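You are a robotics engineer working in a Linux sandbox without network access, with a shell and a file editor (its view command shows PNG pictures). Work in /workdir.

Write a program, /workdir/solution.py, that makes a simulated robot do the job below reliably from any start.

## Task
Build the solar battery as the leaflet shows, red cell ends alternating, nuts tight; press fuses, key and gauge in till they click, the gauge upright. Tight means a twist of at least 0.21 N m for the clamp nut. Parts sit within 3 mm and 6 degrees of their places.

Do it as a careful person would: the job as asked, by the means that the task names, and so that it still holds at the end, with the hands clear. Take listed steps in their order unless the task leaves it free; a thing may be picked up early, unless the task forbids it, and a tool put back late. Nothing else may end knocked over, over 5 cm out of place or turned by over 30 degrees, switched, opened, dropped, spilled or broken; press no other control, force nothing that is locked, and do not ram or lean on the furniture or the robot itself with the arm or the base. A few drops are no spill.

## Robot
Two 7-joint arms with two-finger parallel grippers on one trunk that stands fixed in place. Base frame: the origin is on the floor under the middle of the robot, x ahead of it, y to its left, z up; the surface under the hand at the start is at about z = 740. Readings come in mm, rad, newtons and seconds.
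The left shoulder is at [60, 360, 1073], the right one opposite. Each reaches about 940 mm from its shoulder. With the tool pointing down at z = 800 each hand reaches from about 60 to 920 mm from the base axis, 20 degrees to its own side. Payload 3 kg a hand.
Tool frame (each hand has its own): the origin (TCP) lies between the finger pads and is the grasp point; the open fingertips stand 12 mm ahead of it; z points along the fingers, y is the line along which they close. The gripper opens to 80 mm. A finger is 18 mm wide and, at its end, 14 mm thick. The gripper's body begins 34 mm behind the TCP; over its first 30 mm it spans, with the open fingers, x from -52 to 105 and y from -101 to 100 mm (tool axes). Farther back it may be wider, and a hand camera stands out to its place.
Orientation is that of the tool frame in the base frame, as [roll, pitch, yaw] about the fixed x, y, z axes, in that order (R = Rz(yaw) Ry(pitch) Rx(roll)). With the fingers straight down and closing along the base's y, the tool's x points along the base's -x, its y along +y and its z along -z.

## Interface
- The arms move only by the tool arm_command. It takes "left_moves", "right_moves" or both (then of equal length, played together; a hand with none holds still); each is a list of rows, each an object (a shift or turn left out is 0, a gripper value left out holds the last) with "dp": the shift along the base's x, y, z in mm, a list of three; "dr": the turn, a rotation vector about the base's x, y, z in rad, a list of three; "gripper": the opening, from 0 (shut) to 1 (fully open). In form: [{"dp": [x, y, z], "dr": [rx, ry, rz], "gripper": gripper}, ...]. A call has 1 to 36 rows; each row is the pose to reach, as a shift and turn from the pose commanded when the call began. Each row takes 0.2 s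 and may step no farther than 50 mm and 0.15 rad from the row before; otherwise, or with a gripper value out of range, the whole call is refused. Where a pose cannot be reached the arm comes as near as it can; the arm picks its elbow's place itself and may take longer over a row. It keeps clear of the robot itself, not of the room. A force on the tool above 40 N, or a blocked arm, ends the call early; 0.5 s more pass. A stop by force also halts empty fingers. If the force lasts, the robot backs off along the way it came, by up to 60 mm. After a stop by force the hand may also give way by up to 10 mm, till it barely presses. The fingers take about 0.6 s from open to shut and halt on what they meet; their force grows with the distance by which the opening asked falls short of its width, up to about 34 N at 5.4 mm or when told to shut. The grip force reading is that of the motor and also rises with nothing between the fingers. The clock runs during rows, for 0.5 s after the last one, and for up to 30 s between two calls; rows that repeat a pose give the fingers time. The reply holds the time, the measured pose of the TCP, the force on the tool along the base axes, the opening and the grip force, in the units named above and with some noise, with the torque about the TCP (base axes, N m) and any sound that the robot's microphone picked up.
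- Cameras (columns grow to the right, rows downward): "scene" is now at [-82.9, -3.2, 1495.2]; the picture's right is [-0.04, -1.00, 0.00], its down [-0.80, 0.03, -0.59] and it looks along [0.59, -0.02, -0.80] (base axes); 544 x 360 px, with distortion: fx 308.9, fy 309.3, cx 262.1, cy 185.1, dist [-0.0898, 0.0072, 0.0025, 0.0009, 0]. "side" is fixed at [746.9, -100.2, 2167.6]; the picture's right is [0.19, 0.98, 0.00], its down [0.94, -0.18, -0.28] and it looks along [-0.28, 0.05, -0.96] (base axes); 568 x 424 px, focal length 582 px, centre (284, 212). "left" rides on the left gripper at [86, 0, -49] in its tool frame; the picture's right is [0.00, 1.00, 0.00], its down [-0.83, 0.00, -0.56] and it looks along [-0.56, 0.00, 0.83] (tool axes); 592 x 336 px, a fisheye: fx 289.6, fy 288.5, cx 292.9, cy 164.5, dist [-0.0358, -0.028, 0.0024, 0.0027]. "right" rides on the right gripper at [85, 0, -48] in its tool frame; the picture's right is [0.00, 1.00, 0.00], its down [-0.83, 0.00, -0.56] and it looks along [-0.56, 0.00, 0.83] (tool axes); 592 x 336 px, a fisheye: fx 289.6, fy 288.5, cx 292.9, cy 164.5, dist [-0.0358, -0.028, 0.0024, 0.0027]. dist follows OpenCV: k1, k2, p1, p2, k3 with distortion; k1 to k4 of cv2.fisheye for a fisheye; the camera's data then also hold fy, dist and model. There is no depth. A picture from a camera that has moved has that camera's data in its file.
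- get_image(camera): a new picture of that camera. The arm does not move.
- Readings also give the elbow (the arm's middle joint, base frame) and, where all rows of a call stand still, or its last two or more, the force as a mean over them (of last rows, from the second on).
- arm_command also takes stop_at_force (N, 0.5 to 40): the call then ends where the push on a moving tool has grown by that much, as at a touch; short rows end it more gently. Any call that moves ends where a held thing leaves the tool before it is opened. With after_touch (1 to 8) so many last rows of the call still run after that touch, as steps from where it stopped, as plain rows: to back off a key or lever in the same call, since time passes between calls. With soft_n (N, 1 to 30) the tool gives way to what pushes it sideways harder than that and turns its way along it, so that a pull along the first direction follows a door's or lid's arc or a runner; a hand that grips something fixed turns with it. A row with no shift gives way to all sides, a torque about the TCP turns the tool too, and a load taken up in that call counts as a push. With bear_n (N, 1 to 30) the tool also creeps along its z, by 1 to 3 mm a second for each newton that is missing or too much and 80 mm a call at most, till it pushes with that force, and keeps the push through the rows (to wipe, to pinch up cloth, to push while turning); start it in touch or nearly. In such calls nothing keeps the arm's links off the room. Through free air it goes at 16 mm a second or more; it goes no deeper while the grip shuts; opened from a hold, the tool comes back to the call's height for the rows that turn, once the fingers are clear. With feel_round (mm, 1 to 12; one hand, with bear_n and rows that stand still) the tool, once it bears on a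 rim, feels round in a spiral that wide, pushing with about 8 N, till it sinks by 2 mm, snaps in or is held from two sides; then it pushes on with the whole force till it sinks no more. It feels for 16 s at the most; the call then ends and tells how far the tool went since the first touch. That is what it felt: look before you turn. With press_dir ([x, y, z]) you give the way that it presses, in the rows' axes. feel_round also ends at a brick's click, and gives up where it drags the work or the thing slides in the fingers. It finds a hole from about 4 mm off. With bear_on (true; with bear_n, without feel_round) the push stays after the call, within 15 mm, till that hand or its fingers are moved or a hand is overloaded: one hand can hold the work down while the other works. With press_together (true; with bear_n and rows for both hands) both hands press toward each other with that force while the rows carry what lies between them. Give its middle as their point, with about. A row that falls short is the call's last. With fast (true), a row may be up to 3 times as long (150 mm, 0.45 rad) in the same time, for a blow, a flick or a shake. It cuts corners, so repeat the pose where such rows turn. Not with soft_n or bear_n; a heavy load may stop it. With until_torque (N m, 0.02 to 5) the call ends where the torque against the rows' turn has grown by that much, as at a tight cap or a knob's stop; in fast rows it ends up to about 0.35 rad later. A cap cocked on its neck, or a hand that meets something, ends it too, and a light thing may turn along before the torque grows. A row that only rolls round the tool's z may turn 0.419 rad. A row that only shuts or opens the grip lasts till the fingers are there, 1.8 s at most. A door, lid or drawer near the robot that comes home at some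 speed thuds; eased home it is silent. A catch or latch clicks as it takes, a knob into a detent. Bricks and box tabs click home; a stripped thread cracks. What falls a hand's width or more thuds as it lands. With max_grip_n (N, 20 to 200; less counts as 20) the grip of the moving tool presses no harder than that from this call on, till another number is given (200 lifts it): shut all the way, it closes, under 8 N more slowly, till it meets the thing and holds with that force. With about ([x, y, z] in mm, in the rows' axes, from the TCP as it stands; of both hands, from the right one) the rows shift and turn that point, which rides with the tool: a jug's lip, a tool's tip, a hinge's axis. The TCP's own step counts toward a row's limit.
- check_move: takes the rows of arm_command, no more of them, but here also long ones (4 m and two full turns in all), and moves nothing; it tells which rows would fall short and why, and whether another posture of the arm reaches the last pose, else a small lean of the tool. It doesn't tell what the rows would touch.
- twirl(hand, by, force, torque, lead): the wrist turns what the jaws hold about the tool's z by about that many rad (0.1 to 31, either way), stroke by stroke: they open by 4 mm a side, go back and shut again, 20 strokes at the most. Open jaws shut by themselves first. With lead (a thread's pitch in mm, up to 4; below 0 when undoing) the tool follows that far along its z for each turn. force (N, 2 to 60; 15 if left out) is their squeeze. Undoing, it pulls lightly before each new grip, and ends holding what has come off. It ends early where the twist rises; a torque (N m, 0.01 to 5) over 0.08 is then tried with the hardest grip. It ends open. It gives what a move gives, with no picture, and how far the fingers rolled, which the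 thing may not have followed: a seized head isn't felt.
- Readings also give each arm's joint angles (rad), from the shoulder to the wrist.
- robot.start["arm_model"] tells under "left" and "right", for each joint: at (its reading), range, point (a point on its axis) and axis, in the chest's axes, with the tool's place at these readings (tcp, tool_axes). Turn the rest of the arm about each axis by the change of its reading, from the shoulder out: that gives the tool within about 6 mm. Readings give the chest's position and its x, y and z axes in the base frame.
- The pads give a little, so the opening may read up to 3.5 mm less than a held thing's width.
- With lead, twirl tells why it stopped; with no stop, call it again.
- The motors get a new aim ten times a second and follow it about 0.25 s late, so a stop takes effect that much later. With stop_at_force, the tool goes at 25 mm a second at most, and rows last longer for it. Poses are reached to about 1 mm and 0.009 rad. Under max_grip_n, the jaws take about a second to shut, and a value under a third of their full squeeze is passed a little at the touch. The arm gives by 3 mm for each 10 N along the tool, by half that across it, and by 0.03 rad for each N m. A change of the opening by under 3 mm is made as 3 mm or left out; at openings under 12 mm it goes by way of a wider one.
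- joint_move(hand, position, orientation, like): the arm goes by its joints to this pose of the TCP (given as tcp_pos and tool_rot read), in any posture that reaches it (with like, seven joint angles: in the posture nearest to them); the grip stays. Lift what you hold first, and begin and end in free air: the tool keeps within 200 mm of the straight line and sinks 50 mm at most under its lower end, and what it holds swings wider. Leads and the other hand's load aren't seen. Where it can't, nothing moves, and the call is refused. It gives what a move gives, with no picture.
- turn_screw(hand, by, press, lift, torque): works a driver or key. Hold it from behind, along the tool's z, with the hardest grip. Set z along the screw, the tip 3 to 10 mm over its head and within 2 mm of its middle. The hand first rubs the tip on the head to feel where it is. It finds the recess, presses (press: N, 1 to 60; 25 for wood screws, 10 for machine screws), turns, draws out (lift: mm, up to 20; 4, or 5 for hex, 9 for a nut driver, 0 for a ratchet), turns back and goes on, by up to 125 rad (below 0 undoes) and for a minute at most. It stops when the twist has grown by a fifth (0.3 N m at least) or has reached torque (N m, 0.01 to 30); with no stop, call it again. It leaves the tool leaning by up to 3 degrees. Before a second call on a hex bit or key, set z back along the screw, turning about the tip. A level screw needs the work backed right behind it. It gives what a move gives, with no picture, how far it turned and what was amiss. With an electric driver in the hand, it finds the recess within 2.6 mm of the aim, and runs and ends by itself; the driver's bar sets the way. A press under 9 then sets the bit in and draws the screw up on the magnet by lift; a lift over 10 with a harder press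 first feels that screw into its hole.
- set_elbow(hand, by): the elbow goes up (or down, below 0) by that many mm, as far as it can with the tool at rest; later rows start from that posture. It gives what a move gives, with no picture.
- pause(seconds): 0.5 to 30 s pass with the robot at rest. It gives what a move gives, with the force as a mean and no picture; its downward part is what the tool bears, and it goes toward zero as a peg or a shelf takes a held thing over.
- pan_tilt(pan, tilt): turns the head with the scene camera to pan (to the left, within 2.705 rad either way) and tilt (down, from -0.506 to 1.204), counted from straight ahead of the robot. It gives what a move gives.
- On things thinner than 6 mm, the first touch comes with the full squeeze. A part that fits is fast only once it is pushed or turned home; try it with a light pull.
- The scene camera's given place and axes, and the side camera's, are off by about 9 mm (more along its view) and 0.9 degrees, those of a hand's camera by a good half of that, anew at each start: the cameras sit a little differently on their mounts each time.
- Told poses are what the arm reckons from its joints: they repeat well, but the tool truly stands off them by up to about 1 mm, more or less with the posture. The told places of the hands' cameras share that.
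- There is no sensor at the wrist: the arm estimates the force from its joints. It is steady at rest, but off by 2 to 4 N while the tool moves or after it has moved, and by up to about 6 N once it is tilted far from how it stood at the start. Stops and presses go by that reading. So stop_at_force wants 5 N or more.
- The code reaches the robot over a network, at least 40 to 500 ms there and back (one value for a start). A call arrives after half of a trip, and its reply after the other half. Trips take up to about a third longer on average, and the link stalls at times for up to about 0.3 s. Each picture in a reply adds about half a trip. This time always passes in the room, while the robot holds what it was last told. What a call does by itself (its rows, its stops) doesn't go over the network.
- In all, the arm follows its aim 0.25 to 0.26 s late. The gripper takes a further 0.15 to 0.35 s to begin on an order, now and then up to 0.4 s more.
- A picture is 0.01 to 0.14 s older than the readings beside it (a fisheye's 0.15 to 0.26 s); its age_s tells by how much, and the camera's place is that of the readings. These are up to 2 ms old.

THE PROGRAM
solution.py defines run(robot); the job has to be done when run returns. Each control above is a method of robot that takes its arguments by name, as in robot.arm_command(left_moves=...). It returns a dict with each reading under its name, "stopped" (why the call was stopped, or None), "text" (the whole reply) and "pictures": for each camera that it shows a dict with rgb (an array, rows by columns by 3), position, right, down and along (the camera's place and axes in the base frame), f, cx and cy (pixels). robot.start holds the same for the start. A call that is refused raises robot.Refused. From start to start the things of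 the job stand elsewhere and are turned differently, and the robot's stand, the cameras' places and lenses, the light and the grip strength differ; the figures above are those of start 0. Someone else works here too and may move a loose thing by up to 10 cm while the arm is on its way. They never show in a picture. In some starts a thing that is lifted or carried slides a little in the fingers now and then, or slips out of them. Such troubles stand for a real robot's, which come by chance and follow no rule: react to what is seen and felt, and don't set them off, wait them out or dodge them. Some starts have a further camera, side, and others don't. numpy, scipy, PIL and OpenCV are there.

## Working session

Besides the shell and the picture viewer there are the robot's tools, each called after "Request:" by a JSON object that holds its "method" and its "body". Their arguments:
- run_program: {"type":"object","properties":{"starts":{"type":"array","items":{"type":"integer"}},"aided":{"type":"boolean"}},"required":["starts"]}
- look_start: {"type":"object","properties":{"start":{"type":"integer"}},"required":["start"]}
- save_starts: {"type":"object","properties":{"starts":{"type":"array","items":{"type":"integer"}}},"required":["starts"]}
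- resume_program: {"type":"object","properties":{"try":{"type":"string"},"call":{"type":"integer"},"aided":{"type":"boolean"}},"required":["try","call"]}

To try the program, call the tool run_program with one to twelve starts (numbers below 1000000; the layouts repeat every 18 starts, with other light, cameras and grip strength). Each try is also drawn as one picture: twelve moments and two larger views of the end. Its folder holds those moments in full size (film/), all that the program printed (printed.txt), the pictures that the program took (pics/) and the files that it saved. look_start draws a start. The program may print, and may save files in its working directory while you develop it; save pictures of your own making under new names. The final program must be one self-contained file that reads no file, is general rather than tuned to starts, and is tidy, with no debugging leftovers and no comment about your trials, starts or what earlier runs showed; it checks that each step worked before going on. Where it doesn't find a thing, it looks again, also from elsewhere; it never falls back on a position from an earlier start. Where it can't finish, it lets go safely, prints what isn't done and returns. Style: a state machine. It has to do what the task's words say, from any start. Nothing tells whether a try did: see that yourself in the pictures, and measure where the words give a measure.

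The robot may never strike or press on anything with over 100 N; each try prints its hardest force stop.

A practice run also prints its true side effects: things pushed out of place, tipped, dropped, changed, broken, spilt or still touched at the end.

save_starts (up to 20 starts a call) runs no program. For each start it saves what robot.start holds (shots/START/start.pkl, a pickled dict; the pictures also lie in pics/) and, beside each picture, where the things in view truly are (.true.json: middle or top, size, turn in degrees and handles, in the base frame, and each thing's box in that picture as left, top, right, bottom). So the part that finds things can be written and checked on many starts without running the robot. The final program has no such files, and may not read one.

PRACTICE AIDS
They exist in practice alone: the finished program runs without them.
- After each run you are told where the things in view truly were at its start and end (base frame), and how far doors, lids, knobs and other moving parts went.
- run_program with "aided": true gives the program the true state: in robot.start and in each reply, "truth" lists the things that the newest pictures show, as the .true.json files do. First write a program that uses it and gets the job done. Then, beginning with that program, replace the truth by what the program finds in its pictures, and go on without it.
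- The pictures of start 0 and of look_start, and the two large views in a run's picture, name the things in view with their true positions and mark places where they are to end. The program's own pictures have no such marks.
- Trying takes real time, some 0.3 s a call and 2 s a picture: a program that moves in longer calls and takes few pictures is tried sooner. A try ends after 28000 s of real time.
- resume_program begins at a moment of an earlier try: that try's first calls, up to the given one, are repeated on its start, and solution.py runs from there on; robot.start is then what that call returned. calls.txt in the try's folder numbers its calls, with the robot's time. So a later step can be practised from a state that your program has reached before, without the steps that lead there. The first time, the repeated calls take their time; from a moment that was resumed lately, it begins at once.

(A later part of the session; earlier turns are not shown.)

```bash
cd /workdir && ls && wc -l src/*.py solution.py
```

```text
base.py
build.py
crop.py
dev.py
devrun.py
dims.py
dims2.py
e1.py
e2.py
e3.py
ed.py
ex1.py
ex2.py
felt.py
fix.sh
fuzz.py
fuzzsum.py
geo.py
lg.py
lint.py
mksnap.py
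mock.py
old
pics
rehearse.py
runs
sfm.py
shots
smoke.py
solution.py
src
start0
stats.py
t1.py
t10.py
t11.py
t12.py
t13.py
t14.py
t15.py
t16.py
t17.py
t18.py
t19.py
t2.py
t20.py
t21.py
t22.py
t23.py
t24.py
t25.py
t26.py
t27.py
t28.py
t29.py
t3.py
t30.py
t31.py
t32.py
t33.py
t34.py
t35.py
t36.py
t37.py
t38.py
t4.py
t40.py
t41.py
t42.py
t43.py
t44.py
t45.py
t46.py
t47.py
t48.py
t49.py
t5.py
t50.py
t51.py
t52.py
t53.py
t54.py
t55.py
t56.py
t57.py
t58.py
t59.py
t6.py
t60.py
t61.py
t62.py
t63.py
t64.py
t65.py
t66.py
t67.py
t68.py
t6split.py
t7.py
t8.py
t9.py
tmp
top.py
tr.sh
up.py
verify.py
verify.sh
verify2.py
vw.py
x_dbg.py
x_drop.py
x_hook.py
x_torque.py
x_wring.py
   104 src/a_geometry.py
   330 src/b_models.py
    58 src/c_hand.py
   417 src/d_vision.py
   171 src/e_arm.py
    67 src/f_room.py
   292 src/g_finder.py
   136 src/h_motion.py
   344 src/i_plan.py
   491 src/j_job.py
  2401 solution.py
  4811 total
```

```bash
cd /workdir && ls runs | tail -30 && cat runs/038_start142/printed.txt | head -40 && cat runs/038_start125/printed.txt | head -30; cat t62.py; cat t67.py
```

```text
034_start115
034_start116
034_start117
034_start118
034_start119
035_start120
035_start121
035_start122
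035_start123
035_start124
035_start125
035_start126
035_start127
035_start128
035_start129
035_start130
035_start131
037_start125
038_start125
038_start132
038_start133
038_start134
038_start135
038_start136
038_start137
038_start138
038_start139
038_start140
038_start141
038_start142
red fuse: in place and clicked
blue fuse: in place and clicked
yellow fuse: in place and clicked
key: in place and clicked
gauge: in place and clicked
insulating plate: in place
insulating plate: in place
insulating plate: in place
cell: in place
cell: in place
cell: in place
not done: cell, link, link, link, red terminal, black terminal, pressure plate, nut, nut
red fuse: in place and clicked
blue fuse: in place and clicked
yellow fuse: in place and clicked
key: the left arm was stopped: stopped in row 9 (left hand): the held thing left the tool; the commanded pose is now the measured one
key: it is nowhere to be seen
key: it is nowhere to be seen
key: it is nowhere to be seen
key: it is nowhere to be seen
key: it is nowhere to be seen
key: it is nowhere to be seen
key: it is nowhere to be seen
not done: key, gauge, insulating plate, insulating plate, insulating plate, cell, cell, cell, cell, link, link, link, red terminal, black terminal, pressure plate, nut, nut
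from mksnap import *
R=Plain('035_start125'); j=resurvey(R); start=pickle.load(open('shots/125/start.pkl','rb'))
class Rb: pass
Rb.start=start; arms=[Arm(Rb,'right'),Arm(Rb,'left')]
links=sorted((t for t in j.things if t.shape is LINK),key=lambda t:-length(t.middle[:2]-[632,-211]))
j.things=[t for t in j.things if t.shape is not LINK]+links
for s in j.steps[:14]:
    s.part=next(t for t in j.things if t.shape is s.shape and not t.fitted); s.part.T=j.case.T@s.place; s.part.fitted=True
j.step=j.steps[14]; t=links[-1]
for ns,close,c in (((509,511,513),(516,518,521),0),((528,530,532),(537,539),2),((545,547,550),(555,557),4),((563,565,567),(573,575,578),4),((584,586,588),(590,592,596),4)):
    j.lose(t); j.discover([R.view(n) for n in ns]); t=next(t for t in j.things if t.shape is LINK and not t.fitted)
    t.T=shifted(t.T,Z*max(0,TABLE_Z-foot_of(t)))
    print(ns,t.T[:3,3].round(1),'up',t.T[:3,2].round(2),'yaw',round(np.degrees(heading(t.T))),round(t.quality,2))
    p=next_plan(arms,j.things,j.step,j.case,j.on_table,c); g=p.holds[0].grip; T=t.T@g.T
    print('   plan',p.holds[0].arm.name,g.rough,p.dragged,round(g.width),T[:3,3].round(),T[:3,2].round(2),'room',round(clearance(T,g.width+5,j.around(t)),1),'self',round(clearance(T,g.width+5,[t]),1))
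    j.views=[]
    for n in close:
        j.views.append(R.view(n,g.width+12)); ok=j.sighted(t,NEAR); print('   ',n,ok,t.T[:3,3].round(1),t.T[:3,2].round(2),round(np.degrees(heading(t.T))),'tool',R.view(n).tool[:3,3].round())
"""whole plan chain on all 18 layouts; prints extra moves and least wrist room"""
from fuzz import *
for run in RUNS[int(sys.argv[1])::2]:
    j=job(run,min(snaps(run))); extra=[]; t0=time.process_time(); least=99
    for j.step in [s for s in j.steps if not s.part]:
        last=[]
        r=chain(j,last.append)
        if r[-1]!='fit': extra.append('FAIL '+j.step.shape.name); break
        extra+=[p.part.shape.name.split()[0]+'~'*p.holds[0].grip.rough+'!'*p.dragged for p in last[:-1]]
        p=last[-1]; p.part.T,p.part.fitted,j.step.part=p.target,True,p.part
    print(int(run.split('start')[1])%18,extra,round(time.process_time()-t0),flush=True)
```

```bash
cd /workdir && cat src/i_plan.py
```

```text
# ---------------------------------------------------------------- the leaflet's steps, and how to hold each part

HALF_TURN = pose(axes=rot(Z * PI))


@dataclass(eq=False)
class Step:
    """A part's place in the case's frame. entry is the height over that place at which it meets its rim or post."""
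    shape: Shape
    place: np.ndarray
    entry: float
    ending: str = "rest"
    part: Thing = None
    troubles: int = 0
    bumps: int = 0
    plans: int = 0
    setbacks: Counter = field(default_factory=Counter)

    def twins(self):
        """The turns about the upright that leave the step done."""
        count = 1 if self.shape is GAUGE else self.shape.folds or 12
        return [pose(axes=rot(Z * 2 * PI * k / count)) for k in range(count)]

    def outcomes(self):
        """The poses in which the part may be left at its place: rightly, turned round, or hanging on one rod's top."""
        hanging = [pose(Z * self.entry / 2, rot(X * self.entry / (2 * y))) for y in ROD_Y if self.shape is PRESSURE_PLATE]
        return [self.place @ T for T in (np.eye(4), HALF_TURN, *hanging)]


def leaflet_steps():
    washer = FLOOR + WASHER_TOP
    return [
        *[Step(FUSES[colour], pose([SOCKET_X, y, DECK - 12]), 12, "click") for colour, y in FUSE_Y.items()],
        Step(KEY, pose([SOCKET_X, KEY_Y, DECK - 16]), 16, "click"),
        Step(GAUGE, pose([SOCKET_X, GAUGE_Y, DECK - 14]), 14, "click"),
        *[Step(INSULATOR, pose([0, y, FLOOR]), 40 - FLOOR) for y in SLOT_Y],
        *[Step(CELL, pose([0, y, FLOOR], rot(Z * PI * k)), 40 - FLOOR) for k, y in enumerate(POCKET_Y)],
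        *[Step(LINK, pose([POST_X * (-1) ** k, y, washer]), 10) for k, y in enumerate(SLOT_Y)],
        Step(TERMINALS["red"], pose([-POST_X, POCKET_Y[0], washer]), 10),
        Step(TERMINALS["black"], pose([-POST_X, POCKET_Y[3], washer]), 10),
        Step(PRESSURE_PLATE, pose([0, 0, SHOULDER]), ROD_TOP - SHOULDER),
        *[Step(NUT, pose([0, y, SHOULDER + 12]), ROD_TOP - SHOULDER - 12, "screw") for y in ROD_Y]]


@dataclass
class Hold:
    arm: Arm
    grip: Grip
    cost: float


@dataclass
class Plan:
    """The holds through which a part goes on its way to the target, and its pose as it passes from hand to hand.

    A part that is dragged is not gripped: the fingertips bear on its top.
    """
    part: Thing
    holds: list
    target: np.ndarray
    meeting: np.ndarray = None
    dragged: bool = False

    @property
    def cost(self):
        return sum(hold.cost for hold in self.holds) + HANDOVER_COST * (len(self.holds) - 1)


LEAST_PLAY, HANDOVER_COST, SETBACK_COST, HANDOVER_Z, HOVER = 2.5, 12.0, 8.0, 1075.0, 110.0
LEAST_OUTREACH, MOST_CAUTION = 305.0, 4


class Planner:
    """Chooses the arms and grips for taking a part to a target. things are all that stands about, but for the part.

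    setbacks counts how often each grip has failed. caution is the extra room that the hand needs where it lifts the part,
    and keeps the wrist farther from the shoulder too.
    """

    def __init__(self, arms, things, setbacks, caution=0.0):
        self.arms, self.things, self.setbacks, self.caution, self.known = arms, things, setbacks, caution, {}

    def crowding(self, T, width, spare=0.0):
        """The cost of letting the hand down to a pose; infinite if it doesn't fit."""
        key = (*np.round(T[:3].ravel(), 2) + 0.0, width)
            room = FAR if T[2, 2] < -0.8 else -FAR
            for up in (0, 60):
                if room >= 0:
                    room = min(room, clearance(shifted(T, Z * up), width + 2 * LEAST_PLAY, self.things))
            self.known[key] = room
        return max(0.0, 6 - self.known[key]) ** 2 / 5 if self.known[key] >= spare else math.inf

    def reaches(self, arm, T):
        """Whether the arm gets down to a pose from over it."""
        key = (*np.round(T[:3].ravel(), 2) + 0.0, arm)
            rise = max(HOVER, CRUISE_Z + 30 - T[2, 3])
            easy = stretch(arm, T) < 12 and length(outreach(arm, T)[0]) > LEAST_OUTREACH + 6 * self.caution
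            course = arm.course(*arm.ready, shifted(T, Z * rise)) if easy else None
            joints = arm.follow(course[1], [shifted(T, Z * rise / 2), T]) if course else None
            self.known[key] = joints is not None and wrist_clearance(arm, joints, self.things) >= 0

    def holds(self, T, grips, spare=0.0):
        """The holds that have room at a part in this pose, the cheapest first."""
        options = [(self.crowding(T @ grip.T, grip.width, spare), grip) for grip in grips]
        return sorted((Hold(arm, grip, cost + grip.cost / 2 + SETBACK_COST * self.setbacks[grip] + stretch(arm, T @ grip.T))
                       for cost, grip in options if cost < math.inf for arm in self.arms), key=lambda hold: hold.cost)

    def lifts(self, part, most):
        """The holds in reach that lift the part: first its own grips, then rough ones."""
        for rough in (False, True):
            holds = self.holds(part.T, pinches(part) if rough else part.shape.grips, self.caution)
            holds = (hold for hold in holds if not rough or clearance(part.T @ hold.grip.T, hold.grip.width + 8, [part]) >= 0)
            yield list(itertools.islice((hold for hold in holds if self.reaches(hold.arm, part.T @ hold.grip.T)), most))

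    def ease(self, part):
        """2 if one of its own grips lifts the part, 1 if only a rough one does, else 0."""
        return next((2 - k for k, lifts in enumerate(self.lifts(part, 1)) if lifts), 0)

    def plan(self, part, targets):
        """The cheapest plan that is in reach, or None."""
        lifts, plans = self.holds(part.T, part.shape.grips, self.caution), []
        for target in targets:
            for first, last in itertools.product(lifts, self.holds(target, part.shape.grips)):
                if first.arm is last.arm and first.grip is last.grip:
                    plans.append(Plan(part, [replace(first, cost=first.cost + last.cost)], target))
                elif first.arm is not last.arm and abs(first.grip.approach @ last.grip.approach) < 0.1:
                    plans.append(Plan(part, [first, last], target))
        return next(filter(self.works, sorted(plans, key=lambda plan: plan.cost)), None)

    def works(self, plan):
        """Tells whether the arms can follow the plan, and fills in where they meet."""
        first, last = plan.holds[0], plan.holds[-1]
        if not (self.reaches(first.arm, plan.part.T @ first.grip.T) and self.reaches(last.arm, plan.target @ last.grip.T)):
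            return False
        plan.meeting = self.meeting(first, last) if first is not last and can_pass(first.grip, last.grip) else None
        return first is last or plan.meeting is not None

    def meeting(self, giver, taker):
        """A pose of the part in which the giver holds it from the side and the taker comes from above, or None."""
        hanging = pose(axes=taker.grip.hanging)
        side = hanging @ giver.grip.T
        for x, bearing in itertools.product((430, 500, 370), (1.2, 0.8, 1.57, 0.4)):
            turn = -giver.arm.side * bearing - math.atan2(side[1, 2], side[0, 2])
            T = pose([x, 0, HANDOVER_Z - side[2, 3]], rot(Z * turn)) @ hanging
            if giver.arm.course(*giver.arm.ready, T @ giver.grip.T) and self.reaches(taker.arm, T @ taker.grip.T):
                return T
        return None

    def shift(self, part, lifts, target):
        """The cheapest plan by which one of these holds takes the part to the target, or None."""
        holds = [replace(hold, cost=hold.cost + stretch(hold.arm, target @ hold.grip.T) + crowding) for hold in lifts
                 if (crowding := self.crowding(shifted(target, 2 * Z) @ hold.grip.T, hold.grip.width)) < math.inf]
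        return next(filter(self.works, (Plan(part, [hold], target) for hold in sorted(holds, key=lambda hold: hold.cost))), None)

    def aside(self, part, on_table, wanted=lambda T: True):
        """A plan that takes the part to an open place on the table that is wanted there, or None."""
        for lifts in filter(None, self.lifts(part, 16)):
            plans = filter(None, (self.shift(part, lifts, T) for T in open_places(part, self.things, on_table)))
            if plan := next((plan for plan in itertools.islice(plans, 32) if wanted(plan.target)), None):
                return plan
        return None

    def dragging(self, part, on_table, case):
        """A plan that drags a part that lies too tightly for any grip to the nearest place where its own grips fit.

        If there is no such place, it is dragged to a roomier one, or the plan is None. No way is taken in which it might topple.
        """
        def room(T):
            return min(things_gap(Thing(part.shape, T), thing) for thing in self.things)

        careful, possible = Planner(self.arms, self.things, self.setbacks, MOST_CAUTION), []
        ways = [rot(Z * (heading(case.T) + turn)) @ X for turn in np.arange(16) * PI / 8]
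        extents, holds = np.ptp(apply(part.T, part.shape.hull) @ np.transpose(ways), axis=0), self.holds(part.T, bearings(part))
        ways = [(way, holds) for way, extent in zip(ways, extents) if top_of(part) - foot_of(part) < max(30, 0.6 * extent)]
        for distance in range(15, 271, 15):
            ways = [(way, [hold for hold in holds
                           if self.crowding(shifted(part.T, distance * way) @ hold.grip.T, hold.grip.width) < math.inf])
                    for way, holds in ways if holds and can_slide(part, distance * way, self.things, on_table)]
            for way, holds in ways if distance % 30 == 0 else ():
                plans = (Plan(part, [hold], shifted(part.T, distance * way), dragged=True) for hold in holds)
                for plan in itertools.islice(filter(self.works, plans), 1):
                    if all(next(careful.lifts(Thing(part.shape, shifted(plan.target, -short * way)), 1)) for short in (15, 0)):
                        return plan
                    possible.append(plan)
        roomier = (plan for plan in possible if room(plan.target) > room(part.T) + 5)
        return max(roomier, key=lambda plan: room(plan.target), default=None)

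    def turning(self, part, on_table):
        """A plan that lays a part that is upside down on its side, or sets one on its side upright; None if there is none."""
        rest = next(rest for rest in part.shape.rests if (abs(rest[2, 2]) < 0.5 if part.upside_down else rest[2, 2] > 0.9))
        return self.plan(part, open_places(Thing(part.shape, pose(part.T[:3, 3], rest)), self.things, on_table, 8))

    def unload(self, arm, on_table, skip):
        """A plan that sets what the arm holds down on an open place, not on the first so many if there are more."""
        hanging = Thing(arm.held.shape, pose(arm.held.T[:3, 3], arm.grip.hanging))
        places = (T for T in open_places(hanging, self.things, on_table)
                  if self.crowding(T @ inv(arm.in_hand), arm.grip.width) < math.inf and self.reaches(arm, T @ inv(arm.in_hand)))
        if not (places := list(itertools.islice(places, skip + 1))):
            raise Trouble(f"there is no room to put the {arm.held.shape.name} down")
        return Plan(arm.held, [Hold(arm, arm.grip, 0)], places[-1])


@cache
def can_pass(first, second):
    """Whether a second hand can come down on a part that a first one holds, and the first one draw back."""
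    ways = itertools.chain(
        ((first.T, first.width, shifted(second.T, -second.approach * up), second.width + 8) for up in (0, 15, 35)),
        ((first.T @ pose(-Z * back), first.width + 8, second.T, second.width) for back in (0, 15, 35)))
    return all(hands_clearance(*way) >= 0 for way in ways)


def pinches(part):
    """Rough grips across a part's outline, whichever way it lies, where it doesn't taper between the pads.

    They come from above, and on a part that lies aslant also from halfway to its slant.
    """
    axes = part.T[:3, :3].T * np.sign(part.T[2, :3])[:, None]
    slant, found = swing(Z, axes[axes[:, 2].argmax()]), []
    tilts = [0 * slant] + [slant / 2] * int(length(slant) > 0.15)
    for tilt, turn, offset in itertools.product(tilts, np.arange(12) * PI / 12, (0, -4, 4)):
        frame = pose(part.middle, rot(tilt) @ rot(Z * turn))
        to_part, points = inv(part.T) @ frame, apply(inv(frame) @ part.T, part.shape.hull)
        _, side, height = points[np.abs(points[:, 0] - offset) < 10].T
        for level in np.arange(max(height.min() + 1.5, height.max() - 34), height.max() - 4, 5):
            spanned, on_pads = side[height > level - 1], side[(height > level + 2.5) & (height < level + 18)]
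            if len(on_pads) and (width := np.ptp(spanned)) < min(FULL_OPENING - 4, np.ptp(on_pads) + 2):
                tips = apply(to_part, [offset, spanned.min() + width / 2, level])
                cost = width / 2 + abs(offset) + 2 * (level - height.min())
                found += [replace(grip, rough=True)
                          for grip in grips(tips, to_part[:3, 1], -to_part[:3, 2], width, (0.2, 0.4, 0.6), cost)]
    return found


def bearings(part):
    """The ways in which the fingertips can bear on the top of a part, near its middle."""
    spots = part.middle + lattice((-10, 0, 10), (-10, 0, 10), [0])
    spots[:, 2] = level_at(spots, [part])
    return [grip for spot, turn in itertools.product(spots[spots[:, 2] > part.middle[2]], np.arange(8) * PI / 8)
            for grip in grips(apply(inv(part.T), spot), (rot(Z * turn) @ Y) @ part.T[:3, :3], -part.T[2, :3], 8,
                              (0.15, 0.3, 0.5), length((spot - part.middle)[:2]) / 2)]


def can_slide(part, way, things, on_table):
    """Whether the part, shifted so, is on the table and no deeper in any of the things than it seems to be now."""
    there = Thing(part.shape, shifted(part.T, way))
    cells = np.rint((apply(there.T, part.shape.hull)[:, :2] - [CHART_X[0], CHART_Y[0]]) / CHART_STEP).T
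    return (ndimage.map_coordinates(on_table.reshape(len(CHART_X), -1), cells, order=0).all()
            and all(things_gap(there, thing) > min(2, things_gap(part, thing)) - 1 for thing in things))


def outreach(arm, T):
    """The level ways to the wrist from the arm's own shoulder and from the other one."""
    return T[:2, 3] - 200 * T[:2, 2] - arm.pivots[0, :2] * [[1, 1], [1, -1]]


def stretch(arm, T):
    """The cost of a tool pose for an arm: far out, close to a shoulder, over on the other side, or with the wrist wound."""
    out, across = outreach(arm, T)
    wound = abs(wrap(yaw_and_tilt(T)[0] - math.atan2(out[1], out[0]) + 0.75 * arm.side))
    beyond = [(340 - length(out)) / 35, (340 - length(across)) / 20, (-arm.side * T[1, 3] - 150) / 80, wound - 1.6]
    return ((length(out) - 520) / 170) ** 2 + np.sum(np.maximum(beyond, 0) ** 2)


def open_places(part, things, on_table, count=120):
    """Poses on the table for the part, lying as it does now: the roomiest and nearest first."""
    grid = lattice(CHART_X, CHART_Y, [TABLE_Z])
    room = ndimage.distance_transform_edt(on_table.reshape(len(CHART_X), -1)).ravel() * CHART_STEP - 10
    for thing in things:
        outline = cKDTree(apply(thing.T, thinned(thing.shape.hull, 1500))[:, :2])
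        keep_off = 60 if thing.shape is CASE else 30 * (top_of(thing) > TABLE_Z + 45)
        room = np.minimum(room, outline.query(grid[:, :2], distance_upper_bound=160)[0] - keep_off)
    room = room.reshape(len(CHART_X), -1)
    spots, places = lattice(np.arange(260, 760, 20), np.arange(-600, 700, 20)), []
    effort = length(spots - part.middle[:2]) / 30 + length(spots - [450, 0]) / 25
    for turn in np.arange(-3, 5) * PI / 4 - wrap(4 * heading(part.T)) / 4 * part.upright:
        T = resting(part.shape, rot(Z * turn) @ part.T[:3, :3], np.zeros(3), TABLE_Z)
        cells = (spots[:, None] + apply(T, thinned(part.shape.hull, 80))[:, :2] - grid[0, :2]) / CHART_STEP
        least = ndimage.map_coordinates(room, np.moveaxis(cells, -1, 0), order=1).min(1)
        merit = np.where(least > 8, np.minimum(least, 45) - effort - abs(turn), -np.inf)
        while merit.max() > -np.inf:
            places.append((merit.max(), shifted(T, [*spots[merit.argmax()], 0])))
            merit[length(spots - spots[merit.argmax()]) < 70] = -np.inf
    return [T for _, T in sorted(places, key=lambda place: -place[0])[:count]]


def next_plan(arms, things, step, case, on_table, caution):
    """The plan for the step, or else one that moves a part aside to make it possible; None if neither."""
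    loose = [thing for thing in things if thing.shape.grips and not thing.fitted]
    targets = [case.T @ step.place @ twin for twin in step.twins()]

    def planner(*without, more=()):
        return Planner(arms, [thing for thing in things if thing not in without] + list(more), step.setbacks, caution)

    def freeing(part, blockers, wanted=lambda T: True):
        """Moves the part aside, or else the nearest of the things that may be in its way, or else drags it out."""
        plan = planner(part).aside(part, on_table, wanted)
        near = sorted((thing for thing in blockers if thing is not part),
                      key=lambda thing: things_gap(thing, part) + length(thing.middle - part.middle))
        if not plan and not planner(part).ease(part):
            for k, blocker in enumerate(near[:4]):
                cleared = [part, *near[:k + 1]]
                if planner(*cleared).ease(part):
                    plan = freeing(blocker, near, lambda T: planner(*cleared, more=[Thing(blocker.shape, T)]).ease(part))
                    break
            return plan or planner(part).dragging(part, on_table, case)
        return plan

    ghost = Thing(step.shape, targets[0])
    on_place = [thing for thing in loose
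                if any(things_gap(thing, Thing(step.shape, shifted(ghost.T, Z * up))) < 0 for up in (0, 10, 20, 40))]
    if on_place and max(on_place, key=top_of).shape is not step.shape:
        return freeing(max(on_place, key=top_of), loose)
    for later in loose:
        if later.shape is not step.shape and length(later.middle - ghost.middle) < later.shape.radius + 170:
            afterwards = planner(*loose, more=[ghost])
            if (ease := afterwards.ease(later)) < 2 and ease < planner(*loose).ease(later):
                if plan := freeing(later, loose, lambda T: afterwards.ease(Thing(later.shape, T)) > ease):
                    return plan

    def onward(own, part):
        """A hand-over gives a quarter turn, and a gauge has to show its dial before it is taken to its place."""
        if part.upside_down or (part.shape is GAUGE and not part.upright):
            return own.turning(part, on_table)
        return own.plan(part, targets)

    parts = [max(on_place, key=top_of)] if on_place else [thing for thing in loose if thing.shape is step.shape]
    plans = [plan for part in parts if (plan := onward(planner(part), part))]
    if plans:
        return min(plans, key=lambda plan: plan.cost)
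    for part in parts:
        own = planner(part)
        if plan := freeing(part, loose, lambda T: onward(own, Thing(part.shape, T))):
            return plan
    near = sorted((thing for thing in loose if length(thing.middle - ghost.middle) < 170), key=top_of, reverse=True)
    if any(onward(planner(part, *near), part) for part in parts):
        for blocker in near:
            if plan := freeing(blocker, loose, lambda T: length((T - ghost.T)[:2, 3]) > 190):
                return plan
    return next(filter(None, (freeing(part, loose) for part in parts)), None)
```

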